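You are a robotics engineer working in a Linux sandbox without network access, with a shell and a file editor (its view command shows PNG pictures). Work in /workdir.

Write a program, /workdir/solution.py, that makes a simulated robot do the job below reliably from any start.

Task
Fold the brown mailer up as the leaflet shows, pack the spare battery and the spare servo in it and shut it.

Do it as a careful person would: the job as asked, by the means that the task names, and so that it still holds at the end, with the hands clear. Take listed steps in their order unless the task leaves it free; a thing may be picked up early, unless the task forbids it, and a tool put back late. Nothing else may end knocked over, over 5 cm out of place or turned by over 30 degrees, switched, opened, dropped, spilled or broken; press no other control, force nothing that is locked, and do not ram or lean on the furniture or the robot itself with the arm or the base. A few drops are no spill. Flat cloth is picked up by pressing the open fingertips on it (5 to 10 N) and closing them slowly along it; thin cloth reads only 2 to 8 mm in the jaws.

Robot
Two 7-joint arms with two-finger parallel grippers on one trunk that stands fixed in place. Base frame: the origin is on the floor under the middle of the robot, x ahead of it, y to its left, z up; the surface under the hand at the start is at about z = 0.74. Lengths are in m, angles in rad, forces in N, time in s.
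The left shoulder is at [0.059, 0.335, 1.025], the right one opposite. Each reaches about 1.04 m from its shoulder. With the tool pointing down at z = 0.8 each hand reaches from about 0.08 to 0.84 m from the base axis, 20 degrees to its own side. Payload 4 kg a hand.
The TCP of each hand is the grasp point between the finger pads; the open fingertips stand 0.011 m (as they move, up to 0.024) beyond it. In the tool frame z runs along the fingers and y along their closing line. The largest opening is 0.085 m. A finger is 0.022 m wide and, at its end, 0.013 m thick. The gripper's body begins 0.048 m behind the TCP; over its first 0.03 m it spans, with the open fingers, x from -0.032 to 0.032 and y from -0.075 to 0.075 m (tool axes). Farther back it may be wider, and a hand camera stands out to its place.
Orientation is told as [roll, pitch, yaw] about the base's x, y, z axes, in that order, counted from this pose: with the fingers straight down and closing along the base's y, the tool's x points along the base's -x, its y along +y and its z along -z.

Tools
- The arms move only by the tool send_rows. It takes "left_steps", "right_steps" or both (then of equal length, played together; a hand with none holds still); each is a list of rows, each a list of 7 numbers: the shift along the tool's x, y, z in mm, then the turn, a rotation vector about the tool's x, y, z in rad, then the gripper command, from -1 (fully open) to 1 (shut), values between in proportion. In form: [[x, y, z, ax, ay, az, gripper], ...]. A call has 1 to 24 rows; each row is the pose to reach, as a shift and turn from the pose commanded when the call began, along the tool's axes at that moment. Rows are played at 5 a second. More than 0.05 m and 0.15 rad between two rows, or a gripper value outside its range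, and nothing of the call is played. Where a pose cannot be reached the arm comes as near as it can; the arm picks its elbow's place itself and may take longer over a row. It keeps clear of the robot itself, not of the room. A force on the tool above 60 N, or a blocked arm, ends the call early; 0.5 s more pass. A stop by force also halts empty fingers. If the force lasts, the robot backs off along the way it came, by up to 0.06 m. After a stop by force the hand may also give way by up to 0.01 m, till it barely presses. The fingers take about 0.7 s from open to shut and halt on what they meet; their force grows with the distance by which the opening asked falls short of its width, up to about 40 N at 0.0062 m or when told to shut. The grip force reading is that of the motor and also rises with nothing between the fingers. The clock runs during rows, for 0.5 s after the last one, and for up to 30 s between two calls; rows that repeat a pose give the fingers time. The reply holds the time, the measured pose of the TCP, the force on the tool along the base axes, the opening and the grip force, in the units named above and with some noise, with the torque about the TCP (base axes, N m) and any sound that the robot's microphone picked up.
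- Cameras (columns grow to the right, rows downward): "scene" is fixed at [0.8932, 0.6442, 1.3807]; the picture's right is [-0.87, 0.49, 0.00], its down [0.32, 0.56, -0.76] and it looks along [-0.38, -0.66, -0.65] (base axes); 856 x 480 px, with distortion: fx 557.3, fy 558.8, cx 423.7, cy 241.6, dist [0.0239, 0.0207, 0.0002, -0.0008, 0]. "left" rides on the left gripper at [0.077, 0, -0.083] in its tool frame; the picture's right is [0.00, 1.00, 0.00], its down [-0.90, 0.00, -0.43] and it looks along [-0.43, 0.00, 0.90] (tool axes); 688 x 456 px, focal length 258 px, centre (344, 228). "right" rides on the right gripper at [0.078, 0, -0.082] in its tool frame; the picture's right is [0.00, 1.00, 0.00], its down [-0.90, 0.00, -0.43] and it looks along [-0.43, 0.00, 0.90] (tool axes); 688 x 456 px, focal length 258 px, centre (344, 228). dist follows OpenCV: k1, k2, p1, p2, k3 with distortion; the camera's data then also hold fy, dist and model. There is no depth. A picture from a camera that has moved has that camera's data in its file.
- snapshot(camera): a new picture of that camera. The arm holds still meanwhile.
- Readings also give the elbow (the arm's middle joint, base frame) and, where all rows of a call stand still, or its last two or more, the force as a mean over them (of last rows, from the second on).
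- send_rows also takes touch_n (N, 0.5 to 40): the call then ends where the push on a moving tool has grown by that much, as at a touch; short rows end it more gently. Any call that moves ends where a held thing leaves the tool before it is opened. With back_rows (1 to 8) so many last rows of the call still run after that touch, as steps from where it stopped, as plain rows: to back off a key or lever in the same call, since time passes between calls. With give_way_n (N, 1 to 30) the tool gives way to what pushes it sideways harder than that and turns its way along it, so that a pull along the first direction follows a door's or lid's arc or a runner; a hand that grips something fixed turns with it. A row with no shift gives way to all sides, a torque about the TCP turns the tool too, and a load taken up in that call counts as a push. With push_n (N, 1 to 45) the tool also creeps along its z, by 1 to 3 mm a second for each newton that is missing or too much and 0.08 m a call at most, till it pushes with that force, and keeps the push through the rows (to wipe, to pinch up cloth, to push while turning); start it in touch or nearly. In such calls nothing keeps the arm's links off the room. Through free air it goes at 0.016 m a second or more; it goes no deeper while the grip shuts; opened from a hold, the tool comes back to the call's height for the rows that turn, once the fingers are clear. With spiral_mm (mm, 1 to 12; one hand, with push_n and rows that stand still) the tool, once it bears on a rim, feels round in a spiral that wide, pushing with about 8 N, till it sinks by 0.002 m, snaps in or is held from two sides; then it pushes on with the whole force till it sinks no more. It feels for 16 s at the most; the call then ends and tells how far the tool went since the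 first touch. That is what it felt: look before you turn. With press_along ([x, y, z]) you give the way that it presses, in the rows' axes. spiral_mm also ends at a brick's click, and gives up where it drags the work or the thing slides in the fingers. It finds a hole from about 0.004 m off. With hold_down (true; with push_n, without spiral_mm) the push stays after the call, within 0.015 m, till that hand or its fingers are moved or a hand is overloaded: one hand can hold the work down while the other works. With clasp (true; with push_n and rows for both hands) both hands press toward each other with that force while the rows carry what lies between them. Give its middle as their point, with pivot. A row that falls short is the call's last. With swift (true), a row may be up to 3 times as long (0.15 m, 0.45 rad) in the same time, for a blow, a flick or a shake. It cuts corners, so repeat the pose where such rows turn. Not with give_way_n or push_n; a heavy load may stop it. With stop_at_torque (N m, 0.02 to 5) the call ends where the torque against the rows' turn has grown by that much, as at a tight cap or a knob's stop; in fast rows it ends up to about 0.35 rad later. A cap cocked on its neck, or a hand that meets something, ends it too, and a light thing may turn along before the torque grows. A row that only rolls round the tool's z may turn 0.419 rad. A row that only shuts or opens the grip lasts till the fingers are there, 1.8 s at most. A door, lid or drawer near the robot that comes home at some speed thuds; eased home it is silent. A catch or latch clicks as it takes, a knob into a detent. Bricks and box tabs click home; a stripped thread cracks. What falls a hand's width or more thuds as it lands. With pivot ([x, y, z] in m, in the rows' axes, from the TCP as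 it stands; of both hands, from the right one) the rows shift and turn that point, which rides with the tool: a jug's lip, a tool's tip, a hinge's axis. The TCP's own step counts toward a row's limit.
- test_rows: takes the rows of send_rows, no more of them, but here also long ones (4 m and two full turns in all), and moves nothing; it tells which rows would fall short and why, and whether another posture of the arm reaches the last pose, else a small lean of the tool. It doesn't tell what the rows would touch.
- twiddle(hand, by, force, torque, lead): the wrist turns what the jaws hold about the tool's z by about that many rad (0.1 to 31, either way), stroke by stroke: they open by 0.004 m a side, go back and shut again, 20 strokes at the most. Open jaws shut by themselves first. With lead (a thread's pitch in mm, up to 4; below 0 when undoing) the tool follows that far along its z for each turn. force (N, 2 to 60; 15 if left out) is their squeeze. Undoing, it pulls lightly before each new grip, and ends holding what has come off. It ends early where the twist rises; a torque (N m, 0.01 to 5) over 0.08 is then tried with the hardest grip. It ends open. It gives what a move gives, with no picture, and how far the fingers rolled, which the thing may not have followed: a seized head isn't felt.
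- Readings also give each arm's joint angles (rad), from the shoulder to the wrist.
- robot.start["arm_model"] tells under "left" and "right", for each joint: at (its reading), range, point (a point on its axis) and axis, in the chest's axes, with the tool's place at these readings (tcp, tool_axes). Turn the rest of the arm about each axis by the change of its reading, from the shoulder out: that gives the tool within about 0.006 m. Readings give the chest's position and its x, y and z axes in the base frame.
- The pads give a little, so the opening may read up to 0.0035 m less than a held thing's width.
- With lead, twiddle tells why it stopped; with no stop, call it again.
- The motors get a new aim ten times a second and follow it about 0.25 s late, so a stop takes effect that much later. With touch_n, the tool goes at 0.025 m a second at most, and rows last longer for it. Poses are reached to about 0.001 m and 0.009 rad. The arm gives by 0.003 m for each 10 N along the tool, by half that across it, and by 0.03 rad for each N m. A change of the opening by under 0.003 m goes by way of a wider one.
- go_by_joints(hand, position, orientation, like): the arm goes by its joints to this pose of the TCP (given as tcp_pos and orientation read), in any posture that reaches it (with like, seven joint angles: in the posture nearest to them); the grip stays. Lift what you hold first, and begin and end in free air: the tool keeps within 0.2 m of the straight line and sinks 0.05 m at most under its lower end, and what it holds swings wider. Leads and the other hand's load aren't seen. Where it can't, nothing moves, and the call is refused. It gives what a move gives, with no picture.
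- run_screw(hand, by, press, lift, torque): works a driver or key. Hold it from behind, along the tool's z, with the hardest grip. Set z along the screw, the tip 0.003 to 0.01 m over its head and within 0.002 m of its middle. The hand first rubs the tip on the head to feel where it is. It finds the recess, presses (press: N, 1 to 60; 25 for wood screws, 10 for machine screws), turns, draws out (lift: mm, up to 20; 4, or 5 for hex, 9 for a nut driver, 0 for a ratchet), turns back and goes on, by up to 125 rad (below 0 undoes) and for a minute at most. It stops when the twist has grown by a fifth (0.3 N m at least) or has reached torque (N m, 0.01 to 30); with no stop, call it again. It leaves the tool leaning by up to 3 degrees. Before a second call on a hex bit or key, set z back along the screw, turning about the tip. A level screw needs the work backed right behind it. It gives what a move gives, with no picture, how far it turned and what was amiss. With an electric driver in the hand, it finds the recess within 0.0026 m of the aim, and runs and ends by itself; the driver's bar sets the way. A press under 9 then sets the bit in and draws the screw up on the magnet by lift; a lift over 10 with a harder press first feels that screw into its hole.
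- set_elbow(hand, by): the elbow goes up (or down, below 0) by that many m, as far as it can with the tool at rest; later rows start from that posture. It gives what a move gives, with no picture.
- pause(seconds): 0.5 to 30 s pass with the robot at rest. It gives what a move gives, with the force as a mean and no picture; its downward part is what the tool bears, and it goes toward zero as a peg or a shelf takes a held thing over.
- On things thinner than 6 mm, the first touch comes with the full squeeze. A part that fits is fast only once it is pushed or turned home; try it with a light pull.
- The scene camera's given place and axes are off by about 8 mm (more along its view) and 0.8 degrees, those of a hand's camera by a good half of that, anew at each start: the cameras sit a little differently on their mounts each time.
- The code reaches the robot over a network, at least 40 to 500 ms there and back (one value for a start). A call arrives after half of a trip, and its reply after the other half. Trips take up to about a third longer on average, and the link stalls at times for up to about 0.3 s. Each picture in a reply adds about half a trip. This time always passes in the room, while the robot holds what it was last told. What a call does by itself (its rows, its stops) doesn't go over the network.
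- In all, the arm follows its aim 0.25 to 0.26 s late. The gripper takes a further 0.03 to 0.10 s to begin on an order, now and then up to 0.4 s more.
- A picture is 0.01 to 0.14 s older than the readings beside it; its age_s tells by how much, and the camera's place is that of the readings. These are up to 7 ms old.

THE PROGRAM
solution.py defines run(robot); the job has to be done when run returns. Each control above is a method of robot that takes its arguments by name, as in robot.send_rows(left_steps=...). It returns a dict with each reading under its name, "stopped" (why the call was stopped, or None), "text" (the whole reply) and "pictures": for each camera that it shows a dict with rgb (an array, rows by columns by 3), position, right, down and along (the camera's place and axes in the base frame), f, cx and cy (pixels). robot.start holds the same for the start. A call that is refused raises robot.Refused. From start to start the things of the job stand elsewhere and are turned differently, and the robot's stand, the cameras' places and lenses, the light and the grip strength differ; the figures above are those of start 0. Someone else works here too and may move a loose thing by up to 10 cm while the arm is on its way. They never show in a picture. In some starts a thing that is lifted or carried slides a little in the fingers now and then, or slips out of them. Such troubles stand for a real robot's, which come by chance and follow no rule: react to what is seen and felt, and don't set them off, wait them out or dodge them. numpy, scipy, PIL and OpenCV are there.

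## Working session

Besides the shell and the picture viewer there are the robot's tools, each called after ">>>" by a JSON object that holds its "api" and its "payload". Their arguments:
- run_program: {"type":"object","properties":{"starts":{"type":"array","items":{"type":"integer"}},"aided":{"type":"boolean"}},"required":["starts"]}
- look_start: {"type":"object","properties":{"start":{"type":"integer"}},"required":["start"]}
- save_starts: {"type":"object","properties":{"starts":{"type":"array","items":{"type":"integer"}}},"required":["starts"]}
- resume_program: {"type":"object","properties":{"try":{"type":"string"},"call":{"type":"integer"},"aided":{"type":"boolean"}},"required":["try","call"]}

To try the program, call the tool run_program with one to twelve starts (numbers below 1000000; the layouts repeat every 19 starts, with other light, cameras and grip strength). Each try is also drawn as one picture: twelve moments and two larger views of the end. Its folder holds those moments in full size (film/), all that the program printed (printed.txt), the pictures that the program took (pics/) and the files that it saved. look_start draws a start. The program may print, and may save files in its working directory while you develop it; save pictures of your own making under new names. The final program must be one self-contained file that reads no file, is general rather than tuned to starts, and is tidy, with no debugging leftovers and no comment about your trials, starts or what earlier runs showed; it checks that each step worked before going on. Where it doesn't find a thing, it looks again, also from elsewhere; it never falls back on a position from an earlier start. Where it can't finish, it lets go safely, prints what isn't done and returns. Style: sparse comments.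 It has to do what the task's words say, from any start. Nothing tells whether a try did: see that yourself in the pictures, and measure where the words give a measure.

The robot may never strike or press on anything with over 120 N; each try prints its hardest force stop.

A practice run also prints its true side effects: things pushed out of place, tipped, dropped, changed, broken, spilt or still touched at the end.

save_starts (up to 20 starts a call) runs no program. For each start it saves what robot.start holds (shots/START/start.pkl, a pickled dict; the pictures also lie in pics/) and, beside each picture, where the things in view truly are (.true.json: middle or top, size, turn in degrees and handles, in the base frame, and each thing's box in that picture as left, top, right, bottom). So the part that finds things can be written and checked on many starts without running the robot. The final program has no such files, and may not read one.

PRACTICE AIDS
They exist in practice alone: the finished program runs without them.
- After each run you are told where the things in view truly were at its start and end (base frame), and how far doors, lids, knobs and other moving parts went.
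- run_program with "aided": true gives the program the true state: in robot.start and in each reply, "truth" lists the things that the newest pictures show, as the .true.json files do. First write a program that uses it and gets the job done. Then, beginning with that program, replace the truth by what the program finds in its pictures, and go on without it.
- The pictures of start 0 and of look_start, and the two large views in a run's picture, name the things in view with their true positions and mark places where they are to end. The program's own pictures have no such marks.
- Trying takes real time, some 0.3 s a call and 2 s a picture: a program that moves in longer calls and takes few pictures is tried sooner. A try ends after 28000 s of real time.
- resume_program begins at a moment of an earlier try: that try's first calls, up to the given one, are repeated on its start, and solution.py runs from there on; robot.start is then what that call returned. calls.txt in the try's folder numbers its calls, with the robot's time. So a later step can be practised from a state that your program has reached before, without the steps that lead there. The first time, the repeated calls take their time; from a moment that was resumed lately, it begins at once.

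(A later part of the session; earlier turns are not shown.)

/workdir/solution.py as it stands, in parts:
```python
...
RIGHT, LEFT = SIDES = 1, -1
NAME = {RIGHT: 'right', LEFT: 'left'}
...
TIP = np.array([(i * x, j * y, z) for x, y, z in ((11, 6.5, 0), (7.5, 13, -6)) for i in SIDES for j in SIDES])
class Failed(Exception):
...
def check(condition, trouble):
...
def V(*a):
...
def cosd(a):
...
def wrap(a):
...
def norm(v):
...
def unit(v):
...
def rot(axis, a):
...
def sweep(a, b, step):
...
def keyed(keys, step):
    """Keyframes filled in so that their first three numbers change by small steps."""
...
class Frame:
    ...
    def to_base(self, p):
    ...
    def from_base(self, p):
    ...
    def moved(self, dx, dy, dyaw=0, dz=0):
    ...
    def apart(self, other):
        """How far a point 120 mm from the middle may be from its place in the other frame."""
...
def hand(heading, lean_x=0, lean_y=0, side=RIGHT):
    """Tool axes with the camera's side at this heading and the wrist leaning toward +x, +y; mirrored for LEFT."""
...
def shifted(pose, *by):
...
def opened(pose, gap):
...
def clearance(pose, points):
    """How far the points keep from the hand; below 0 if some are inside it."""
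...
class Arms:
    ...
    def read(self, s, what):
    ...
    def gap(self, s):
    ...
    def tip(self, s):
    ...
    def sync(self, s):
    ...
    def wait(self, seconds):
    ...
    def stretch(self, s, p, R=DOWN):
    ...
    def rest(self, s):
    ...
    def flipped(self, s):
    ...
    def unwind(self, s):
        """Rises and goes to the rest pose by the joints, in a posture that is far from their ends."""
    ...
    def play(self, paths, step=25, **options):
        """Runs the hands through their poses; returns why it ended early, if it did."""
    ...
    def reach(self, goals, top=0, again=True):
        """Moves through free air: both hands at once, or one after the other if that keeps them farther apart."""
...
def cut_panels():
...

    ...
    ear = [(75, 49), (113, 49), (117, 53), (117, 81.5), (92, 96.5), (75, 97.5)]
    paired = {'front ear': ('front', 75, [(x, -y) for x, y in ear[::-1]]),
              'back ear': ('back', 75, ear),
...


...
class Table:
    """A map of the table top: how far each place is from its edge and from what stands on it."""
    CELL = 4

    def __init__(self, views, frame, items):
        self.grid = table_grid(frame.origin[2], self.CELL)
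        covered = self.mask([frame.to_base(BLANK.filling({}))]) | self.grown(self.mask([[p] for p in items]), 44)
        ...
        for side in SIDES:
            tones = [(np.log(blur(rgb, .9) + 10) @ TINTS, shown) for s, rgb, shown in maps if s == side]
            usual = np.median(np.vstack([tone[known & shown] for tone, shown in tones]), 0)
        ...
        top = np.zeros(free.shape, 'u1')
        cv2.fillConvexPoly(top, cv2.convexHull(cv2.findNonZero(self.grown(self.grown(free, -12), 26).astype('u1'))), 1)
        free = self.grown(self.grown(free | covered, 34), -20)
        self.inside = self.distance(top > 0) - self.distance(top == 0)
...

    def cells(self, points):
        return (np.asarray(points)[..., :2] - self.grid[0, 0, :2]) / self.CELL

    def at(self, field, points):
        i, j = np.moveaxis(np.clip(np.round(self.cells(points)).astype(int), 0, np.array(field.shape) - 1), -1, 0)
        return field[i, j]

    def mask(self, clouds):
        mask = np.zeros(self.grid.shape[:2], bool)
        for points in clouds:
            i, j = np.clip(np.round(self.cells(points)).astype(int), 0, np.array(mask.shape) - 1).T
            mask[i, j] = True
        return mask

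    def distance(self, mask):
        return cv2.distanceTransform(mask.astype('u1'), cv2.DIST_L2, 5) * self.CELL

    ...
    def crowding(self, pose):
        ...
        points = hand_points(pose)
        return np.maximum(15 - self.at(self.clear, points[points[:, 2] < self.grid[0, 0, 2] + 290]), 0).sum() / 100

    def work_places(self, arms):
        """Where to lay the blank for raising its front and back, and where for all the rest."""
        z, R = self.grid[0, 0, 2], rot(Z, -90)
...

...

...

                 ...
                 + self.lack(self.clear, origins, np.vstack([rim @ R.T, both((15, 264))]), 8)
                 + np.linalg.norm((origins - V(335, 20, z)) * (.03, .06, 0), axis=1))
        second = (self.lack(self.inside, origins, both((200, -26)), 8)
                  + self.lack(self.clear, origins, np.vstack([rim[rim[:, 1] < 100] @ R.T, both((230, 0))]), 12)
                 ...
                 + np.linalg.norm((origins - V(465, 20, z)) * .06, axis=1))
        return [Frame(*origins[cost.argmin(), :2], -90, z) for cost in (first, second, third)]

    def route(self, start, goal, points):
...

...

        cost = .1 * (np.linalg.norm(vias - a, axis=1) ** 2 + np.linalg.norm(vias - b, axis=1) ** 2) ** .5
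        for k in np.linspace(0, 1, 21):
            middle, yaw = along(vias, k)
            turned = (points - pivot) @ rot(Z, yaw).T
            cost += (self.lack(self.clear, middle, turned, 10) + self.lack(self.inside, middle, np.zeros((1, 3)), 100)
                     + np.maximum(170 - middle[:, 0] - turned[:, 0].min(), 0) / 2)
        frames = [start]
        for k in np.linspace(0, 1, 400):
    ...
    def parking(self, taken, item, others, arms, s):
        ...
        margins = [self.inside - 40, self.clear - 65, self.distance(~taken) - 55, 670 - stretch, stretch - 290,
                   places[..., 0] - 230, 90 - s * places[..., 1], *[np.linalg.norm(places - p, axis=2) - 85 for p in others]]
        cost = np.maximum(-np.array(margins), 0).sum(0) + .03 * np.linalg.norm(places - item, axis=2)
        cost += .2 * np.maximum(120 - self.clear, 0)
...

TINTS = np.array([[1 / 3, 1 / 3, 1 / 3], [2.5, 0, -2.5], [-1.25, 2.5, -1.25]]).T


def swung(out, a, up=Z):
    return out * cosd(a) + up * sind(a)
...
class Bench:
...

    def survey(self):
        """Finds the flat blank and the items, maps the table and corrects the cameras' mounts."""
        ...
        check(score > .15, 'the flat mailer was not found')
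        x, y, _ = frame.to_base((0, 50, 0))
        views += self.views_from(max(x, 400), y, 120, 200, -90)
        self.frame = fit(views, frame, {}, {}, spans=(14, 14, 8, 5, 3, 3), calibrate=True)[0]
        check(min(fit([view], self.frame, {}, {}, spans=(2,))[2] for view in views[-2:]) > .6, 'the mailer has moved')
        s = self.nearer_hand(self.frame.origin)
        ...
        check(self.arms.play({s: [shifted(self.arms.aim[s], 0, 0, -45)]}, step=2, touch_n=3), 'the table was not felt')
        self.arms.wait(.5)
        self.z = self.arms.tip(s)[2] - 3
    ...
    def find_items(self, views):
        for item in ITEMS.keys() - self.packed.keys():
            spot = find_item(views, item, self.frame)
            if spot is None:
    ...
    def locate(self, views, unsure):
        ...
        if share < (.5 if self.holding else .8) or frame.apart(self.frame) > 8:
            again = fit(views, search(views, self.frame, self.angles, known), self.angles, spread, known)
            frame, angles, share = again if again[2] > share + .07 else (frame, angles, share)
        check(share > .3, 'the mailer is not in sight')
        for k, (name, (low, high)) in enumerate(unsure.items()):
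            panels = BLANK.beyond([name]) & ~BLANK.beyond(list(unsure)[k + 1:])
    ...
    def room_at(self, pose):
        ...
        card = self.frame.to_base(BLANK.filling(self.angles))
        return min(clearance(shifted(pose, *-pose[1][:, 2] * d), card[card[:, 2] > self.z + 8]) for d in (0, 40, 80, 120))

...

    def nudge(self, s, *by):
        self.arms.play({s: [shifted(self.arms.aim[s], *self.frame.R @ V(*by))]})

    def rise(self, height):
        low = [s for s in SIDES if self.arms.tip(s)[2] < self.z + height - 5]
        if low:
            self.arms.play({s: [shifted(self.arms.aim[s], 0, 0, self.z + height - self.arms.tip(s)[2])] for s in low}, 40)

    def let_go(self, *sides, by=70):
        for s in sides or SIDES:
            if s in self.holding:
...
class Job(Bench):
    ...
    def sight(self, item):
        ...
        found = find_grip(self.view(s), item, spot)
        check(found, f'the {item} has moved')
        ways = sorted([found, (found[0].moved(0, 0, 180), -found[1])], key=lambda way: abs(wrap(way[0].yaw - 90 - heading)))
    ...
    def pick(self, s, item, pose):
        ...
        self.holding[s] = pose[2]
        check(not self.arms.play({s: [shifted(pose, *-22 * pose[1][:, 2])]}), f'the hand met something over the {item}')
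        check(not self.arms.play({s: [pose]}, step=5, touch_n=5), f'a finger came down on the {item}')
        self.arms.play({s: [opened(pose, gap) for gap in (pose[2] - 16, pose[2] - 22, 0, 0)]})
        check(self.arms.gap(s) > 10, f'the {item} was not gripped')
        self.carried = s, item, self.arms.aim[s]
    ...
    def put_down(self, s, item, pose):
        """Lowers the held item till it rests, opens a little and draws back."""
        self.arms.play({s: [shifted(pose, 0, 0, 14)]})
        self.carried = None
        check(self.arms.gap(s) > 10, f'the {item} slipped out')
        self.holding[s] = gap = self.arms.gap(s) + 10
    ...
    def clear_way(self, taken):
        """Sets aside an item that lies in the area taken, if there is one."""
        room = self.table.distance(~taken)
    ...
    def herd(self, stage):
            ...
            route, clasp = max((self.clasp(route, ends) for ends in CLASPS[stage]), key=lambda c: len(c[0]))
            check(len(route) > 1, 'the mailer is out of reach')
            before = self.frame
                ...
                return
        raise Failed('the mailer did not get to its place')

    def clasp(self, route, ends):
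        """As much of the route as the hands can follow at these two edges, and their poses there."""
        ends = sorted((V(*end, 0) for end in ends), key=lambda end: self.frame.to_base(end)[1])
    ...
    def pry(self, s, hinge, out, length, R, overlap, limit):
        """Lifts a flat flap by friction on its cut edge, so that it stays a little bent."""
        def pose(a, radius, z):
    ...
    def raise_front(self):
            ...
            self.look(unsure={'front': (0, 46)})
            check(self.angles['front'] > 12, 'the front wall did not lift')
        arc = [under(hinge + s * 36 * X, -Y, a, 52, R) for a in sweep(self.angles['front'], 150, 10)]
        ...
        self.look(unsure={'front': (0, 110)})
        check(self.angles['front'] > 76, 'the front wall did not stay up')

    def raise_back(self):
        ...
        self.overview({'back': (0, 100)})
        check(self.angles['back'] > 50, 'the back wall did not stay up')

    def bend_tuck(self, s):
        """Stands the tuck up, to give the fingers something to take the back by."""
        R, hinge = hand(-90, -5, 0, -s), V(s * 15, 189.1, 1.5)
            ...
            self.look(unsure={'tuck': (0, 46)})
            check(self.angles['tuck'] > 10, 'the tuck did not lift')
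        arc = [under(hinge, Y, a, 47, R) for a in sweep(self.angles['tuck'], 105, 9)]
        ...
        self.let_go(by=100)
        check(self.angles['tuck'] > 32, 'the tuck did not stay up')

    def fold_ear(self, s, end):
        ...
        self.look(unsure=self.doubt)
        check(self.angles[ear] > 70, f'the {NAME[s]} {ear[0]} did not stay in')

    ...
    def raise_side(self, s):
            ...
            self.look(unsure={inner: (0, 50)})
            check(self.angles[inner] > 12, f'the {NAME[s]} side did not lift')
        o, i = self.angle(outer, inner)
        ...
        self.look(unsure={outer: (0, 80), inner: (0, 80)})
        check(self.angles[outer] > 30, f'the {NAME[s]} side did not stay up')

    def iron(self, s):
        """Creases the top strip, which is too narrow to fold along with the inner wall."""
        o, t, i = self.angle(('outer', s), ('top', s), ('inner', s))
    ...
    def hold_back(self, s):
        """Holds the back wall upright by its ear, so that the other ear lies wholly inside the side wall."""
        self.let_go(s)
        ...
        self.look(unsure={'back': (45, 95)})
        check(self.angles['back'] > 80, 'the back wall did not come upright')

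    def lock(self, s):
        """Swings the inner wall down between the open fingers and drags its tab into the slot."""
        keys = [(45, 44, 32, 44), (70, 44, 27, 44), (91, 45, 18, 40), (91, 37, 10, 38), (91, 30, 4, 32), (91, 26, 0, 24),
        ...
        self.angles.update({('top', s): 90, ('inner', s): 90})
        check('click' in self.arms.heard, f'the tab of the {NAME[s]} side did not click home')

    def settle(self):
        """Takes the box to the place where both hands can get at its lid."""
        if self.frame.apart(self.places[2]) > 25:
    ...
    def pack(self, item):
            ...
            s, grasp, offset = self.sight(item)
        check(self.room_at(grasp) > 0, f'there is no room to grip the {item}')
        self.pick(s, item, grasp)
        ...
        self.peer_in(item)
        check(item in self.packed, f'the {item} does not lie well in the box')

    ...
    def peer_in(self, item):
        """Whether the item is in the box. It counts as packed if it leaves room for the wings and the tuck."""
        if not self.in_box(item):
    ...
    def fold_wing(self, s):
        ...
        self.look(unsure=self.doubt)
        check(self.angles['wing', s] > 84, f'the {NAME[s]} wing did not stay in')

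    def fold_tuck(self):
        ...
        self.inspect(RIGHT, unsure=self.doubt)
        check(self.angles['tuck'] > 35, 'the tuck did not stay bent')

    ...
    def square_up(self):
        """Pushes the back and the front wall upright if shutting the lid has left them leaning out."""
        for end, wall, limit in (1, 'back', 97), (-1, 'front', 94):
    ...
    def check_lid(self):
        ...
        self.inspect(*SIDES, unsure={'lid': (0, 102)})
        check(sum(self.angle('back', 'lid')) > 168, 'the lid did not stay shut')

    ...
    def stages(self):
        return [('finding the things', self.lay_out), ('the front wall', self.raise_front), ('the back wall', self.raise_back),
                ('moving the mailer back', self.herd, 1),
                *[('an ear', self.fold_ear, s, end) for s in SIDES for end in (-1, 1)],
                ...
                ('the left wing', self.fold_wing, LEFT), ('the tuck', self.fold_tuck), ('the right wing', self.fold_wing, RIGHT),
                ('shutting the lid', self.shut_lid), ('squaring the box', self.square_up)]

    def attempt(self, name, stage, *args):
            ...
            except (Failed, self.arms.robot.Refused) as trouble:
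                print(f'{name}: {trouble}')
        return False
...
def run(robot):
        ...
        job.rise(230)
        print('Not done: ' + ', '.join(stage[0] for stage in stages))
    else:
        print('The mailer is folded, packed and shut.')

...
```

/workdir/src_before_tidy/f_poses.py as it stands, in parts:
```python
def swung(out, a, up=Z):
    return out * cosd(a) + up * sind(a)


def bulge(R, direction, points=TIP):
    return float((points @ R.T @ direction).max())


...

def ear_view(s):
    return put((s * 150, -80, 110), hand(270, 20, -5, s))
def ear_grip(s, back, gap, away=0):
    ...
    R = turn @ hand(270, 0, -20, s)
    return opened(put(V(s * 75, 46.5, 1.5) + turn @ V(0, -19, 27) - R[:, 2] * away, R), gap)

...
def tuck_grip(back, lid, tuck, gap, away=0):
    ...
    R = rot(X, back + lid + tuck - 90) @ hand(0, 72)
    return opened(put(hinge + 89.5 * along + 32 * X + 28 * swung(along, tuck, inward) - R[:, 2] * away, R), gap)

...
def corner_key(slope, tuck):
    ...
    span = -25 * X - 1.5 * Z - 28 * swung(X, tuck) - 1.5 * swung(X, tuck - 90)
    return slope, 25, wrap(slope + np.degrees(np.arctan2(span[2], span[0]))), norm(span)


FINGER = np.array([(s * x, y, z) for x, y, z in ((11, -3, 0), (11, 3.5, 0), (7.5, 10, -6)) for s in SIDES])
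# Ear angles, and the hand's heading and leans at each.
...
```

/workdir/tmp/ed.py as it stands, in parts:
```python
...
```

```bash
cd /workdir; cat > b.sh <<'EOF'
#!/bin/bash
cd /workdir; F=""; for n in "$@"; do F="$F dev/$n.py"; done
python3 -c "
import sys
open('solution.py','w').write('\n\n\n'.join(open(f).read().strip('\n') for f in sys.argv[1:])+'\n')" src/*.py $F
python3 -m py_compile solution.py; python3 -m pyflakes solution.py 2>/dev/null; true
EOF
cd tmp; python3 - <<'EOF'
from ed import edit
edit('e', """    CELL = 4
""", """    TINTS = np.array([[1 / 3, 1 / 3, 1 / 3], [2.5, 0, -2.5], [-1.25, 2.5, -1.25]]).T
""", "table_grid(frame.origin[2], self.CELL)", "table_grid(frame.origin[2])", "@ TINTS, shown", "@ self.TINTS, shown",
"/ self.CELL", "/ CELL", "* self.CELL", "* CELL",
"""        cv2.fillConvexPoly(top, cv2.convexHull(cv2.findNonZero(self.grown(self.grown(free, -12), 26).astype('u1'))), 1)
""", """        broad = self.grown(self.grown(free, -12), 26)
        cv2.fillConvexPoly(top, cv2.convexHull(cv2.findNonZero(broad.astype('u1'))), 1)
""", ("    def cells(self, points):", "    def distance("), """    def cells(self, points):
        cells = np.round((np.asarray(points)[..., :2] - self.grid[0, 0, :2]) / CELL).astype(int)
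        return tuple(np.moveaxis(np.clip(cells, 0, np.array(self.grid.shape[:2]) - 1), -1, 0))

    def at(self, field, points):
        return field[self.cells(points)]

    def mask(self, clouds):
        mask = np.zeros(self.grid.shape[:2], bool)
        for points in clouds:
            mask[self.cells(points)] = True
        return mask

""", """        return np.maximum(15 - self.at(self.clear, points[points[:, 2] < self.grid[0, 0, 2] + 290]), 0).sum() / 100
""", """        low = points[points[:, 2] < self.grid[0, 0, 2] + 290]
        return np.maximum(15 - self.at(self.clear, low), 0).sum() / 100
""", '"""Where to lay the blank for raising its front and back, and where for all the rest."""', '"""Where the mailer is to lie for its front and back, for its sides and for its lid."""',
"np.linalg.norm((origins - V(335, 20, z)) * (.03, .06, 0), axis=1)", "lengths((origins - V(335, 20, z)) * (.03, .06, 0))",
("        second = (", "        return [Frame(*origins"), """        off_middle = .06 * lengths(origins - V(465, 20, z))
        second = (self.lack(self.inside, origins, both((200, -26)), 8) + off_middle
                  + self.lack(self.clear, origins, np.vstack([rim[rim[:, 1] < 100] @ R.T, both((230, 0))]), 12))
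        third = (self.lack(self.inside, origins, both((80, -50)), 20) + off_middle
                 + self.lack(self.clear, origins, both((110, 100)), 12))
""", "(np.linalg.norm(vias - a, axis=1) ** 2 + np.linalg.norm(vias - b, axis=1) ** 2) ** .5", "np.hypot(lengths(vias - a), lengths(vias - b))",
("            turned = (points - pivot)", "        frames = [start]"), """            outline = (points - pivot) @ rot(Z, yaw).T
            cost += (self.lack(self.clear, middle, outline, 10) + np.maximum(100 - self.at(self.inside, middle), 0)
                     + np.maximum(170 - middle[:, 0] - outline[:, 0].min(), 0) / 2)
""", "*[np.linalg.norm(places - p, axis=2) - 85 for p in others]]", "*[lengths(places - p) - 85 for p in others]]",
".03 * np.linalg.norm(places - item, axis=2)", ".03 * lengths(places - item)",
"\n\nTINTS = np.array([[1 / 3, 1 / 3, 1 / 3], [2.5, 0, -2.5], [-1.25, 2.5, -1.25]]).T\n", "")
p='/workdir/src/f_poses.py'; s=open(p).read(); i=s.index('FINGER = np.array'); s=s[i:].rstrip('\n')+'\n\n\n'+s[:i].strip('\n')+'\n'; open(p,'w').write(s)
edit('f', "def swung(out, a, up=Z):\n", 'def swung(out, a, up=Z):\n', "def bulge(R, direction, points=TIP):\n", 'def bulge(R, direction, points=TIP):\n    """How far the fingertips stand out in that direction."""\n',
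"    return opened(put(V(s * 75, 46.5, 1.5) + turn @ V(0, -19, 27) - R[:, 2] * away, R), gap)", "    return opened(withdrawn(put(V(s * 75, 46.5, 1.5) + turn @ V(0, -19, 27), R), away), gap)",
"""    return opened(put(hinge + 89.5 * along + 32 * X + 28 * swung(along, tuck, inward) - R[:, 2] * away, R), gap)""",
"""    return opened(withdrawn(put(hinge + 89.5 * along + 32 * X + 28 * swung(along, tuck, inward), R), away), gap)""",
"wrap(slope + np.degrees(np.arctan2(span[2], span[0])))", "wrap(slope + bearing(span[::2]))",
"def ear_view(s):", '''def back_grip(s, a, gap=0):
    """The fingers round the upright tuck, with back wall and lid raised together to angle a."""
    R, radius = hand(0, 0, -np.interp(a, [60, 135], [0, 15]), -s), np.interp(a, [0, 30], [142.6, 144.6])
    return opened(withdrawn(put(V(s * 10, 46.5, 1.5) + radius * swung(Y, a), R), 20.5), gap)


def ear_view(s):''')
edit('g', ("    def survey(self):", "        x, y, _ = frame.to_base((0, 50, 0))"), '''    def scan(self):
        """Looks over the table, farther to each side if need be, till the flat blank is found."""
        for y in 30, -110, 170:
            views = self.views_from(430, y, 150, 350, 180) + self.views_from(510, y + 30, 170, 300, 0)
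            frame, score = find_blank(views, self.z)
            if score > .15:
                return views, frame
        raise Failed('the flat mailer was not found')

    def survey(self):
        """Finds the flat blank and the items, maps the table and corrects the cameras' mounts."""
        views, frame = self.scan()
''', ("        check(min(fit([view]", "        self.arms.wait(.5)"), '''        shares = [fit([view], self.frame, {}, {}, spans=(2,))[2] for view in views[-2:]]
        check(min(shares) > .6, 'the mailer has moved')
        s = self.nearer_hand(self.frame.origin)
        over = put(self.frame.to_base((0, 30, 25)), hand(-s * 90))
        self.arms.reach({s: over, -s: shifted(self.arms.aim[-s], 0, s * 80, 0)})
        check(self.arms.play({s: [shifted(over, 0, 0, -45)]}, step=2, touch_n=3), 'the table was not felt')
''', "        for item in ITEMS.keys() - self.packed.keys():\n", "        for item in sorted(ITEMS.keys() - self.packed.keys()):\n",
"""            again = fit(views, search(views, self.frame, self.angles, known), self.angles, spread, known)
            frame, angles, share = again if again[2] > share + .07 else (frame, angles, share)
""", """            again = fit(views, search(views, self.frame, self.angles, known), self.angles, spread, known)
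            if again[2] > share + .07:
                frame, angles, share = again
""", "        return min(clearance(shifted(pose, *-pose[1][:, 2] * d), card[card[:, 2] > self.z + 8]) for d in (0, 40, 80, 120))",
"        return min(clearance(withdrawn(pose, d), card[card[:, 2] > self.z + 8]) for d in (0, 40, 80, 120))",
("    def nudge(self", "    def let_go("), '''    def rise(self, height):
        lack = {s: self.z + height - self.arms.tip(s)[2] for s in SIDES}
        paths = {s: [shifted(self.arms.aim[s], 0, 0, lack[s])] for s in SIDES if lack[s] > 5}
        if paths:
            self.arms.play(paths, 40)

''')
EOF
cat > ../src/h_job.py <<'EOF'
class Job(Bench):
    # Pairs of opposite edges to clasp: on the flat blank, and once its back stands.
    CLASPS = [[((117, 68), (-117, 68)), ((28, 236), (28, -98.5))], [((189, 24), (-189, 24))]]
    # Spots beside the blank that the fingers need.
    FLAT_ROOM = [(-140, 68, 0), (140, 68, 0), (0, 265, 0), (0, -125, 0)]
    SIDE_ROOM = [(s * x, y, 0) for s in SIDES for x, y in ((225, -26), (215, 0), (215, 24), (150, 75), (150, -75))]

    def lay_out(self):
        self.survey()
        self.places = self.table.work_places(self.arms)

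    def sight(self, item):
        """Looks at the item from near by. Returns the hand, its best grasp and the item's offset from that."""
        spot = self.items[item]
        s, near = self.nearer_hand(spot), bool(self.angles) and norm(spot - self.frame.to_base((0, 50, 0))) < 240
        heading = 180 - s * 80
        hovers = [put(spot + (200 if near else 110) * Z - 45 * hand(a)[:, 0], hand(a), 70)
                  for a in heading + s * V(0, 50, -50, 100)]
        self.arms.reach({s: min(hovers, key=self.table.crowding), -s: self.arms.rest(-s)},
                        self.z + (230 if self.angles else 35))
        found = find_grip(self.view(s), item, spot)
        check(found, f'the {item} has moved')
        grip, offset = found
        self.items[item] = grip.to_base((0, offset, 12))
        ways = sorted([found, (grip.moved(0, 0, 180), -offset)], key=lambda way: abs(wrap(way[0].yaw - 90 - heading)))
        grasps = [(way.pose(opened(put((0, 0, 5.5), hand(-90, lean, -8)), ITEMS[item].width + 22)), offset)
                  for lean in (0, 12, -12) for way, offset in ways]
        costs = [max(self.table.crowding(pose), 1) + near * max(8 - self.room_at(pose), 0) for pose, _ in grasps]
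        return s, *grasps[np.argmin(costs)]

    def pick(self, s, item, pose):
        self.arms.reach({s: withdrawn(pose, 120)})
        self.holding[s] = pose[2]
        check(not self.arms.play({s: [withdrawn(pose, 22)]}), f'the hand met something over the {item}')
        check(not self.arms.play({s: [pose]}, step=5, touch_n=5), f'a finger came down on the {item}')
        self.arms.play({s: [opened(pose, gap) for gap in (pose[2] - 16, pose[2] - 22, 0, 0)]})
        check(self.arms.gap(s) > 10, f'the {item} was not gripped')
        self.carried = s, item, self.arms.aim[s]
        self.arms.play({s: [withdrawn(self.arms.aim[s], d) for d in (5, 25)]})

    def put_down(self, s, item, pose):
        """Lowers the held item till it rests, opens a little and draws back."""
        self.arms.play({s: [shifted(pose, 0, 0, 14)]})
        self.carried = None
        check(self.arms.gap(s) > 10, f'the {item} slipped out')
        self.holding[s] = gap = self.arms.gap(s) + 10
        self.arms.play({s: [shifted(pose, 0, 0, -1)]}, step=3, touch_n=4)
        self.arms.play({s: [withdrawn(opened(self.arms.aim[s], gap), d) for d in (0, 0, 0, 6, 20, 75)]})
        del self.holding[s]

    def set_down(self, s, item, pose):
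        self.arms.reach({s: shifted(pose, 0, 0, 25)}, self.z + (254 if self.angles else 60))
        self.put_down(s, item, pose)

    def clear_way(self, taken):
        """Sets aside an item that lies in the area taken, if there is one."""
        room = self.table.distance(~taken)
        for item, spot in self.items.items():
            if self.table.at(room, spot) < 38:
                others = [p for other, p in self.items.items() if other != item]
                place = self.table.parking(taken, spot, others, self.arms, self.nearer_hand(spot))
                if self.table.at(room, place) < self.table.at(room, spot) + 12:
                    continue
                s, pose, _ = self.sight(item)
                self.pick(s, item, pose)
                turns = [rot(Z, a) for a in (0, 45, -45, 90, -90, 135, -135, 180)]
                poses = [(place + R @ (pose[0] - self.items[item]), R @ pose[1], 0) for R in turns]
                self.set_down(s, item, min(poses, key=self.table.crowding))
                return True
        return False

    def herd(self, stage):
        """Clears the way and slides the blank, stroke by stroke, to the place for this stage."""
        goal, filling = self.places[stage], BLANK.filling({}, 8)
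        near_half = np.vstack([filling[filling[:, 1] < 100], self.SIDE_ROOM])
        outline = near_half if stage else np.vstack([filling, self.FLAT_ROOM])
        for _ in range(9):
            self.find_items(self.overview())
            route = self.table.route(self.frame, goal, outline)
            later = [] if stage else self.table.route(goal, self.places[1], near_half)
            taken = self.table.mask([f.to_base(outline) for f in route] + [f.to_base(near_half) for f in later])
            if self.clear_way(self.table.grown(taken, 6)):
                continue
            if self.frame.apart(goal) >= 8:
                route, clasp = max((self.clasp(route, ends) for ends in self.CLASPS[stage]), key=lambda c: len(c[0]))
                self.slide(route, clasp, 80 + 70 * stage)
            if self.frame.apart(goal) < 8:
                return
        raise Failed('the mailer did not get to its place')

    def clasp(self, route, ends):
        """As much of the route as the hands can follow at these two edges, and their poses there."""
        right, left = sorted((V(*end, 0) for end in ends), key=lambda end: self.frame.to_base(end)[1])
        spot, out = {RIGHT: right, LEFT: left}, {s: s * unit(right - left) for s in SIDES}

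        def within_reach(frame):
            tips = {s: frame.to_base(spot[s] + 11 * out[s] + 24 * Z) for s in SIDES}
            return (frame.R @ out[LEFT])[1] > cosd(58) and all(
                250 < self.arms.stretch(s, tip) < 715 and tip[0] > 190 for s, tip in tips.items())

        route = list(itertools.takewhile(within_reach, route))

        def pose(s, play, z):
            middle = route[len(route) // 2]
            ahead = middle.R.T @ (middle.to_base(spot[s]) - self.arms.shoulder[s])
            return put(spot[s] + (11 + play) * out[s] + z * Z, hand(bearing(out[s] * np.sign(out[s] @ ahead))))

        return route, pose

    def slide(self, route, clasp, top):
        """Takes the blank between two fingertips and moves it along the route."""
        check(len(route) > 1, 'the mailer is out of reach')
        self.arrive({s: clasp(s, 9, 45) for s in SIDES}, top)
        close = (7, 15), (7, 4), (7, .3), (3, .3), (0, .3), (-2, .3), (-2, .3)
        stopped = self.arms.play({s: [self.frame.pose(clasp(s, *key)) for key in close]
                                  + [f.pose(clasp(s, -2, .3)) for f in route[1:] + route[-1:]] for s in SIDES})
        check(not stopped, f'the hands were stopped while sliding the mailer ({stopped})')
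        self.frame, leave = route[-1], ((0, .3), (4, 1), (6, 10), (6, 90))
        self.arms.play({s: [self.frame.pose(clasp(s, *key)) for key in leave] for s in SIDES})
        self.look()

    def pry(self, s, hinge, out, length, R, overlap, limit):
        """Lifts a flat flap by friction on its cut edge, so that it stays a little bent."""
        def pose(a, inset, z):
            return put(V(*hinge, z) + (length - inset) * swung(out, a) + 11 * out, R)

        self.reach({s: pose(0, -5, 14)})
        push = (-5, 4), (-5, .5), (-2, 0), (0, -1), (3, -2), (.7 * overlap, -3), (overlap, -3.5), (overlap, -3.5)
        self.move(s, [pose(0, *key) for key in push])
        self.move(s, [pose(a, overlap, min(a, 30) / 10 - 3.5) for a in (2, 4, 6, *sweep(9, limit, 4), limit)])
        away = pose(limit - 5, -10, 0)
        self.move(s, [pose(limit, overlap / 2, 0), pose(limit, -2, 0), away, shifted(away, *20 * out + 25 * Z)])

    def first_hand(self):
        return LEFT if self.places[0].origin[1] < 0 else RIGHT

    def raise_front(self):
        s, R = self.first_hand(), hand(90)

        def pose(a):
            return under(V(s * 36, -46.5, 1.5), -Y, a, 52, R)

        self.doubt = {'front': (0, 100)} if self.angles else {}
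        if self.frame.apart(self.places[0]) > 20:
            self.herd(0)
        self.hold_flat(-s, (-s * 28, 28), hand(135, -20, 26, s), 35, (0, -5), put((-s * 28, -125, 70), R), 120)
        self.look(unsure=self.doubt)
        self.doubt = {'front': (0, 100)}
        if self.angle('front')[0] < 14:
            self.pry(s, (-s * 28, -46.5), -Y, 52, R, 9, 55)
            self.look(unsure={'front': (0, 46)})
            check(self.angles['front'] > 12, 'the front wall did not lift')
        path = [pose(a) for a in (*sweep(self.angles['front'], 150, 10), 150)]
        self.move(s, [shifted(path[0], 0, y, z) for y, z in ((-22, 10), (-20, 0), (-8, 0))] + path)
        self.arms.wait(8)
        self.move(s, [pose(a) for a in (140, 128, 116, *sweep(104, 70, 6))])
        self.arms.lift(s)
        self.let_go()
        self.angles.update({'front': 86, ('front ear', RIGHT): -10, ('front ear', LEFT): -10})
        self.look(unsure={'front': (0, 110)})
        check(self.angles['front'] > 76, 'the front wall did not stay up')

    def raise_back(self):
        s, self.doubt = -self.first_hand(), {'back': (0, 100), 'tuck': (0, 80)}
        back, tuck = self.angle('back', 'tuck')
        if back > 50:
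            return
        if back < 15 and self.frame.apart(self.places[0]) > 25:
            self.herd(0)
        if back < 15 and tuck < 35:
            self.bend_tuck(s)
        ready = shifted(back_grip(s, back, 56), 0, 11, 60)
        self.hold_flat(-s, (-s * 160, 0), hand(90, 28, 0, -s), 30, (0, 0), ready, 140)
        self.look()
        self.holding[s] = 56
        close = (11, 56), (6, 42), (2, 28), (0, 14), (0, 0), (0, 0), (0, 0)
        self.move(s, [shifted(back_grip(s, back, gap), 0, y, 0) for y, gap in close])
        self.move(s, [back_grip(s, a) for a in sweep(back + 4, 137, 6)])
        self.arms.wait(6)
        self.move(s, [back_grip(s, a) for a in sweep(130, 80, 8)] + [back_grip(s, 80, gap) for gap in (20, 40, 60, 60)]
                  + [shifted(back_grip(s, 80, 60), 0, 0, 60)])
        del self.holding[s]
        self.let_go()
        self.angles.update(back=78, lid=1, tuck=6)
        self.overview({'back': (0, 100)})
        check(self.angles['back'] > 50, 'the back wall did not stay up')

    def bend_tuck(self, s):
        """Stands the tuck up, to give the fingers something to take the back by."""
        R, hinge, ready = hand(-90, -5, 0, -s), V(s * 15, 189.1, 1.5), put((s * 30, 260, 120), hand(-90))
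        self.reach({s: shifted(ready, s * 30, -5, 40)}, 150)
        self.hold_flat(-s, (-s * 25, 155), hand(-62, 15, -30, -s), 30, (0, 4), ready, 150)
        self.look()
        if self.angle('tuck')[0] < 14:
            self.pry(s, hinge[:2], Y, 47, hand(-90), 9, 48)
            self.look(unsure={'tuck': (0, 46)})
            check(self.angles['tuck'] > 10, 'the tuck did not lift')
        up = [under(hinge, Y, a, 47, R) for a in (*sweep(self.angles['tuck'], 105, 9), 105)]
        down = [under(hinge, Y, a, 47, R) for a in sweep(95, 45, 10)]
        self.move(s, [shifted(up[0], 0, y, z) for y, z in ((14, 10), (12, 0), (5, 0))] + up)
        self.move(s, down + [shifted(down[-1], 0, 10, z) for z in (10, 60)])
        self.look(unsure={'tuck': (0, 80)})
        self.let_go(by=100)
        check(self.angles['tuck'] > 32, 'the tuck did not stay up')

    def fold_ear(self, s, end):
        wall = 'back' if end > 0 else 'front'
        ear = wall + ' ear', s
        self.doubt = {'back': (45, 95), ear: (-30, 120)}
        self.hold_front(-s, ear_view(s), self.places[1])

        def pose(a):
            return ear_pose(s, end, self.angles[wall], a)

        start = np.clip(self.angle(ear)[0], -25, 40)
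        behind = shifted(pose(start), 0, end * 8, 0)
        self.reach({s: shifted(behind, s * 45, 0, 45)})
        self.move(s, [shifted(behind, s * 25, 0, 5), behind] + [pose(a) for a in (*sweep(start, 160, 12), 160)])
        self.arms.wait(5)
        self.move(s, [pose(a) for a in sweep(150, 80, 8)]
                  + [shifted(pose(75), s * x, 0, z) for x, z in ((10, 0), (45, 40), (55, 70))])
        self.angles[ear] = 90
        self.look(unsure=self.doubt)
        check(self.angles[ear] > 70, f'the {NAME[s]} {ear[0]} did not stay in')

    def roll_side(self, s):
        outer, ears = ('outer', s), {(wall + ' ear', s): (40, 120) for wall in ('front', 'back')}
        self.doubt = {'back': (45, 95), outer: (0, 96), ('inner', s): (0, 100)}
        self.hold_front(-s, ear_view(s), self.places[1])
        if self.angle(outer)[0] < 30:
            self.look(unsure=ears)
            for end, a in zip((-1, 1), self.angle(*ears)):
                if a < 83:
                    self.fold_ear(s, end)
            self.raise_side(s)
        if self.angles[outer] < 80:
            self.iron(s)
        if self.angles['back'] < 78:
            self.hold_back(-s)
        self.lock(s)

    def raise_side(self, s):
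        outer, top, inner = ('outer', s), ('top', s), ('inner', s)
        self.doubt = {'back': (45, 95), outer: (0, 96), inner: (0, 100)}
        self.angles[top] = 0
        self.arms.bear(-s, 22)
        if self.angle(inner)[0] < 16:
            self.arrive({s: put((s * 205, -26, 80), hand(180, 0, 0, s))})
            self.pry(s, (s * 133, -26), s * X, 55.3, hand(180, 0, 0, s), 8, 61)
            self.look(unsure={inner: (0, 50)})
            check(self.angles[inner] > 12, f'the {NAME[s]} side did not lift')
        o, i = self.angle(outer, inner)
        keys = [(o, 0, i, 15, 15), (o + 3, 4, i + 15, 17, 17), (o + 22, 7, i + 17, 18, 20), (60, 7, i + 17, 17, 16),
                (93, 10, i + 17, 15, 12), (92, 15, 95, 14, 12)]
        path = [side_pose(s, *key) for key in keyed(keys, 7)]
        self.reach({s: shifted(path[0], s * 15, 0, 30)})
        self.move(s, [shifted(path[0], s * x, 0, 0) for x in (15, 5)] + path)
        self.arms.wait(1)
        leave = (0, 12), (5, 26), (15, 42), (35, 58), (65, 66), (95, 60)
        self.move(s, [shifted(path[-1], s * x, 0, z) for x, z in leave])
        self.angles[top] = 3
        self.look(unsure={outer: (0, 80), inner: (0, 80)})
        check(self.angles[outer] > 30, f'the {NAME[s]} side did not stay up')

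    def iron(self, s):
        """Creases the top strip, which is too narrow to fold along with the inner wall."""
        o, t, i = self.angle(('outer', s), ('top', s), ('inner', s))
        path = [side_pose(s, *key) for key in keyed([(o, t, i, 45, 30), (90, t + 3, i + 3, 45, 30)], 8)]
        keys = (10, 30, 5), (20, 30, 12), (35, 28, 18), (55, 20, 22), (75, 8, 26), (92, 0, 30)
        self.reach({s: shifted(path[0], s * 15, 0, 0)})
        self.move(s, path + [iron_pose(s, *key) for key in keys for _ in range(3)])
        self.arms.wait(6)
        leave = (0, 2), (4, 10), (12, 22), (20, 40), (20, 55)
        self.move(s, [shifted(iron_pose(s, 90, 0, 0), s * x, 0, z) for x, z in leave])
        self.angles['top', s] = 52
        self.look(unsure={'back': (45, 95)})

    def hold_back(self, s):
        """Holds the back wall upright by its ear, so that the other ear lies wholly inside the side wall."""
        self.let_go(s)
        self.arrive({s: ear_grip(s, self.angles['back'], 28, 50)})
        back = self.angles['back']
        self.holding[s] = 26
        self.move(s, [ear_grip(s, back, gap) for gap in (28, 28, 0, 0)])
        self.move(s, [shifted(ear_grip(s, a, 0), 0, 0, -3) for a in (*sweep(back, 88, 5), 88)])
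        self.angles['back'] = 88
        self.look(unsure={'back': (45, 95)})
        check(self.angles['back'] > 80, 'the back wall did not come upright')

    def lock(self, s):
        """Swings the inner wall down between the open fingers and drags its tab into the slot."""
        keys = [(45, 44, 32, 44), (70, 44, 27, 44), (91, 45, 18, 40), (91, 37, 10, 38), (91, 30, 4, 32),
                (91, 26, 0, 24), (91, 27, 0, 20), (91, 28, 0, 16), (91, 29, 0, 12), (91, 31, 0, 8), (91, 31, 0, 4)]
        path = [straddle(s, *key) for key in keyed(keys[2 * (self.angles['outer', s] > 80):], 7)]
        self.reach({s: shifted(path[0], s * 10, 0, 55)})
        self.holding[s], self.arms.heard = 30, ''
        self.move(s, [shifted(path[0], s * x, 0, z) for x, z in ((5, 25), (3, 10))] + path)
        for height in 25, 19, 13:
            if 'click' not in self.arms.heard:
                self.move(s, [straddle(s, 91, height, 0, 4)])
        self.let_go(s)
        self.angles.update({('outer', s): 90, ('top', s): 85, ('inner', s): 94})
        self.look(unsure={('outer', s): (30, 96)})
        if self.angles['outer', s] > 80:
            seat = put((s * 74, 0, 61), hand(270, 0, -10, s))
            self.move(s, [shifted(seat, 0, 0, z) for z in (25, 12, 3, 0)])
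            self.arms.bear(s, 35)
            self.arms.lift(s)
        self.let_go()
        self.angles.update({('top', s): 90, ('inner', s): 90})
        check('click' in self.arms.heard, f'the tab of the {NAME[s]} side did not click home')

    def settle(self):
        """Takes the box to the place where both hands can get at its lid."""
        if self.frame.apart(self.places[2]) > 25:
            self.hold_front(LEFT, put((170, -40, 130), hand(0, 10)), self.places[2])
            self.let_go()

    def pack(self, item):
        self.settle()
        if not self.peer_in(item):
            self.find_items(self.overview())
        if item in self.packed:
            return
        s, grasp, offset = self.sight(item)
        if self.room_at(grasp) < 4 and not self.in_box(item):
            away = self.frame.moved(*80 * unit((self.frame.origin - self.items[item])[:2]))
            self.hold_front(-s, put((s * 230, -40, 200), hand(90)), away)
            self.let_go()
            s, grasp, offset = self.sight(item)
        check(self.room_at(grasp) > 0, f'there is no room to grip the {item}')
        self.pick(s, item, grasp)
        x, y, _ = self.frame.from_base(self.items[item])
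        slot = -np.sign(sum(self.packed.values()) or s)
        pose = put((slot * 27, 8 - offset, 12.5), hand(-90, -slot * 12, -8))
        above = withdrawn(pose, 70)
        if y > 40:
            x = np.copysign(max(abs(x), 200), x)
            self.arms.reach({s: (self.frame.to_base((x, y, above[0][2])), *self.arms.aim[s][1:])})
        self.reach({s: shifted(above, np.clip(x, -200, 200) - above[0][0], -10, 0)})
        check(self.arms.gap(s) > 10, f'the {item} slipped out')
        self.look(-s)
        self.items[item] = self.frame.to_base((slot * 27, 8, 15))
        self.reach({s: above})
        self.put_down(s, item, self.frame.pose(pose))
        self.peer_in(item)
        check(item in self.packed, f'the {item} does not lie well in the box')

    def in_box(self, item):
        return (abs(self.frame.from_base(self.items[item])[:2]) < (78, 50)).all()

    def peer_in(self, item):
        """Whether the item is in the box. It counts as packed if it leaves room for the wings and the tuck."""
        if not self.in_box(item):
            return False
        s = min(SIDES, key=lambda s: norm(self.arms.aim[s][0] - self.frame.origin))
        self.arms.reach({s: self.frame.pose(put((-s * 55, -15, 175), hand(0, 0, 0, s))), -s: self.arms.rest(-s)})
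        view = self.view(s)
        self.locate([view], {})
        found = find_grip(view, item, self.frame.to_base((0, 0, 15)))
        if found:
            grip, offset = found
            self.items[item] = grip.to_base((0, offset, 12))
            corners = self.frame.from_base(grip.to_base([(i * 15, offset + j * 22, 0) for i in SIDES for j in SIDES]))
            if abs(corners[:, 0]).max() < 60 and corners[:, 1].min() > -32:
                self.packed[item] = corners[:, 0].mean()
        return bool(found)

    def fold_wing(self, s):
        self.doubt = {('wing', s): (0, 120)}
        self.settle()
        self.hold_rim(-s, shifted(wing_pose(s, *self.angle('back', 'lid'), 0), s * 60, 10, 20))
        back, lid = self.angle('back', 'lid')
        start, inward = wing_pose(s, back, lid, 0), lid_axes(back, lid)[2]
        keys = [(back, lid, 0), (back + 1, 8, 12), (back + 1, 12, 40), (back + 1, 9, 75), (back, 4, 100),
                (back, 0, 130), (back, 0, 163)]
        self.move(s, [shifted(start, s * 60, 10, 0)] + [shifted(start, *s * x * X - 10 * inward) for x in (30, 0)]
                  + [wing_pose(s, *key) for key in keyed(keys, 8)])
        self.arms.wait(6)
        path = [wing_pose(s, back, 0, a) for a in (152, 140, 128, 116, 108, 101, 95, 89, 83, 77, 70)]
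        self.move(s, path + [shifted(path[-1], s * 50, 0, 20)])
        self.angles['wing', s] = 95
        self.reach({s: put((s * 100, -110, 200), hand(180, 0, 0, s), 85)})
        self.look(unsure=self.doubt)
        check(self.angles['wing', s] > 84, f'the {NAME[s]} wing did not stay in')

    def fold_tuck(self):
        self.doubt = {'tuck': (0, 90)}
        self.settle()
        self.hold_rim(LEFT, tuck_grip(*self.angle('back', 'lid', 'tuck'), 40, 90))
        back, lid, tuck = self.angle('back', 'lid', 'tuck')

        def grip(a, gap=0, away=0):
            return tuck_grip(back, lid, a, gap, away)

        self.holding[RIGHT] = 40
        self.move(RIGHT, [grip(tuck, 40, 55)] + [grip(tuck, gap) for gap in (40, 20, 0, 0)]
                  + [grip(a) for a in sweep(tuck, 100, 7)])
        self.arms.wait(3)
        self.move(RIGHT, [grip(a) for a in sweep(93, 62, 7)] + [grip(55, 16), grip(55, 32), grip(55, 32, 0),
                                                               grip(55, 32, 90)])
        del self.holding[RIGHT]
        self.angles['tuck'] = 53
        self.inspect(RIGHT, unsure=self.doubt)
        check(self.angles['tuck'] > 35, 'the tuck did not stay bent')

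    def shut_lid(self):
        """Tips the lid with the rear finger while the front one bends the tuck in past the front wall."""
        self.doubt = {'lid': (0, 100), 'tuck': (30, 100)}
        self.settle()
        self.hold_rim(LEFT, put((130, 0, 260), hand(180, 20), 80))
        back, lid = self.angle('back', 'lid')
        keys = [(back + lid, 15, 0, 80), (115, 20, -6, 80)] if back + lid < 115 else [(back + lid, 25, -14, 80)]
        keys += [(145, 25, -14, 80), (145, 25, -13, 56)]
        keys += [corner_key(*key) for key in ((144, 75), (143, 95), (143, 133), (143, 133), (151, 133), (158, 118))]
        keys += [(158, 25, 15, 48), (170, 28, 5, 52), (184, 30, 0, 56)]
        path = [corner_pose(back, *key) for pair in zip(keys, keys[1:]) for key in keyed(pair, 6)]
        self.reach({RIGHT: shifted(path[0], 0, 8, 70)})
        self.move(RIGHT, [shifted(path[0], 0, 8, 0)] + path)
        self.arms.wait(8)
        self.move(RIGHT, [shifted(path[-1], 0, 0, z) for z in (3, 6, 9, 12, 16, 24, 40, 80)])
        self.angles.update(front=86, back=90, lid=91, tuck=88)
        self.check_lid()

    def square_up(self):
        """Pushes the back and the front wall upright, as the tuck's spring spreads them."""
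        for end in 1, -1:
            path = [against(V(26, end * 46.5, 1.5), end * Y, a, 52, 14, hand(180, 20)) for a in sweep(76, 97, 3)]
            above = shifted(path[0], 0, end * 5, 100)
            self.hold_rim(LEFT, above)
            self.move(RIGHT, [shifted(above, 0, 0, -70)] + path + path[::-1] + [above])
        self.angles.update(front=90, back=90)
        self.check_lid()

    def check_lid(self):
        self.let_go()
        self.arms.wait(3)
        self.inspect(*SIDES, unsure={'lid': (0, 102)})
        check(sum(self.angle('back', 'lid')) > 168, 'the lid did not stay shut')

    def release(self):
        """Puts back what is being carried and frees both hands."""
        for s in SIDES:
            self.arms.sync(s)
        carried, self.carried = self.carried, None
        if carried and self.arms.gap(carried[0]) > 10:
            self.set_down(*carried)
        for s in SIDES:
            self.holding.setdefault(s, None)
        self.let_go()
        self.rise(230)

    def stages(self):
        return [('finding the things', self.lay_out),
                ('raising the front wall', self.raise_front),
                ('raising the back wall', self.raise_back),
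                ('moving the mailer back', self.herd, 1),
                *[(f'folding the {NAME[s]} {wall} ear', self.fold_ear, s, end)
                  for s in SIDES for wall, end in (('front', -1), ('back', 1))],
                *[(f'rolling the {NAME[s]} side', self.roll_side, s) for s in (LEFT, RIGHT)],
                *[(f'packing the {item}', self.pack, item) for item in ITEMS],
                ('folding the left wing', self.fold_wing, LEFT),
                ('folding the tuck', self.fold_tuck),
                ('folding the right wing', self.fold_wing, RIGHT),
                ('shutting the lid', self.shut_lid),
                ('squaring the box', self.square_up)]

    def attempt(self, name, stage, *args):
        """Runs a stage; after a mishap it lets go, finds the mailer again and tries anew."""
        self.doubt = {}
        for tries in range(4):
            try:
                if tries:
                    self.release()
                if tries and self.table:
                    self.overview(self.doubt)
                for s in SIDES:
                    if s not in self.holding and self.arms.flipped(s):
                        self.arms.unwind(s)
                stage(*args)
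                return True
            except (Failed, ValueError, cv2.error, self.arms.robot.Refused) as trouble:
                print(f'{name}: {trouble}')
        return False


def run(robot):
    job = Job(robot)
    stages = job.stages()
    while stages and job.attempt(*stages[0]):
        stages.pop(0)
    if stages:
        job.attempt('letting go', job.release)
        print('Not done: ' + ', '.join(stage[0] for stage in stages))
    else:
        print('The mailer is folded, packed and shut.')
EOF
python3 - <<'EOF'
from ed import edit
edit('h', """        self.move(RIGHT, [grip(a) for a in sweep(93, 62, 7)] + [grip(55, 16), grip(55, 32), grip(55, 32, 0),
                                                               grip(55, 32, 90)])
""", """        self.move(RIGHT, [grip(a) for a in sweep(93, 62, 7)] + [grip(55, gap) for gap in (16, 32, 32)]
                  + [grip(55, 32, 90)])
""")
edit('g', "self.z, self.frame, self.table, self.carried = 740., None, None, None", "self.z, self.frame, self.table, self.places, self.carried = 740., None, None, [], None")
EOF
cd ..; ./b.sh; awk 'length>120{print FILENAME": "FNR": "length}' solution.py; wc solution.py; python3 tmp/fake.py 067_start66;  python3 tmp/fake.py 067_start62 .02 1
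```

```text
 1608 10150 77662 solution.py
  pick battery [415.3 -51.3 769.3] heading 13 crowding 0.0
  parked battery [ 517.2 -298.2  769.3] crowding 0.0
  pick servo [ 391.3 -159.3  769.3] heading 13 crowding 0.0
  parked servo [ 634.2 -426.8  769.3] crowding 0.0
  pick battery [ 515.2 -295.5  769.3] heading 127 crowding 0.0
  pick servo [ 628.2 -427.2  768.7] heading 127 crowding 0.8
067_start66 left 0 rows 3875.5 cpu 22
  pick battery [512.4 -64.7 769.3] heading 83 crowding 0.0
  parked battery [ 600.4 -132.7  769.3] crowding 0.0
  pick servo [ 376.4 -108.7  769.3] heading 83 crowding 0.0
  parked servo [ 340.4 -236.7  769.3] crowding 0.0
  pick battery [ 601.6 -129.6  769.3] heading 70 crowding 0.0
  parked battery [ 613.2 -144.9  769.3] crowding 0.0
raising the back wall: the left hand was stopped (force)
rolling the right side: the right hand was stopped (force)
rolling the right side: a hand did not get to its place (force)
  pick battery [ 611.2 -142.2  769.3] heading 127 crowding 0.0
  pick servo [ 338.4 -234.   769.3] heading 127 crowding 0.0
067_start62 left 0 rows 3929.5 cpu 25
```

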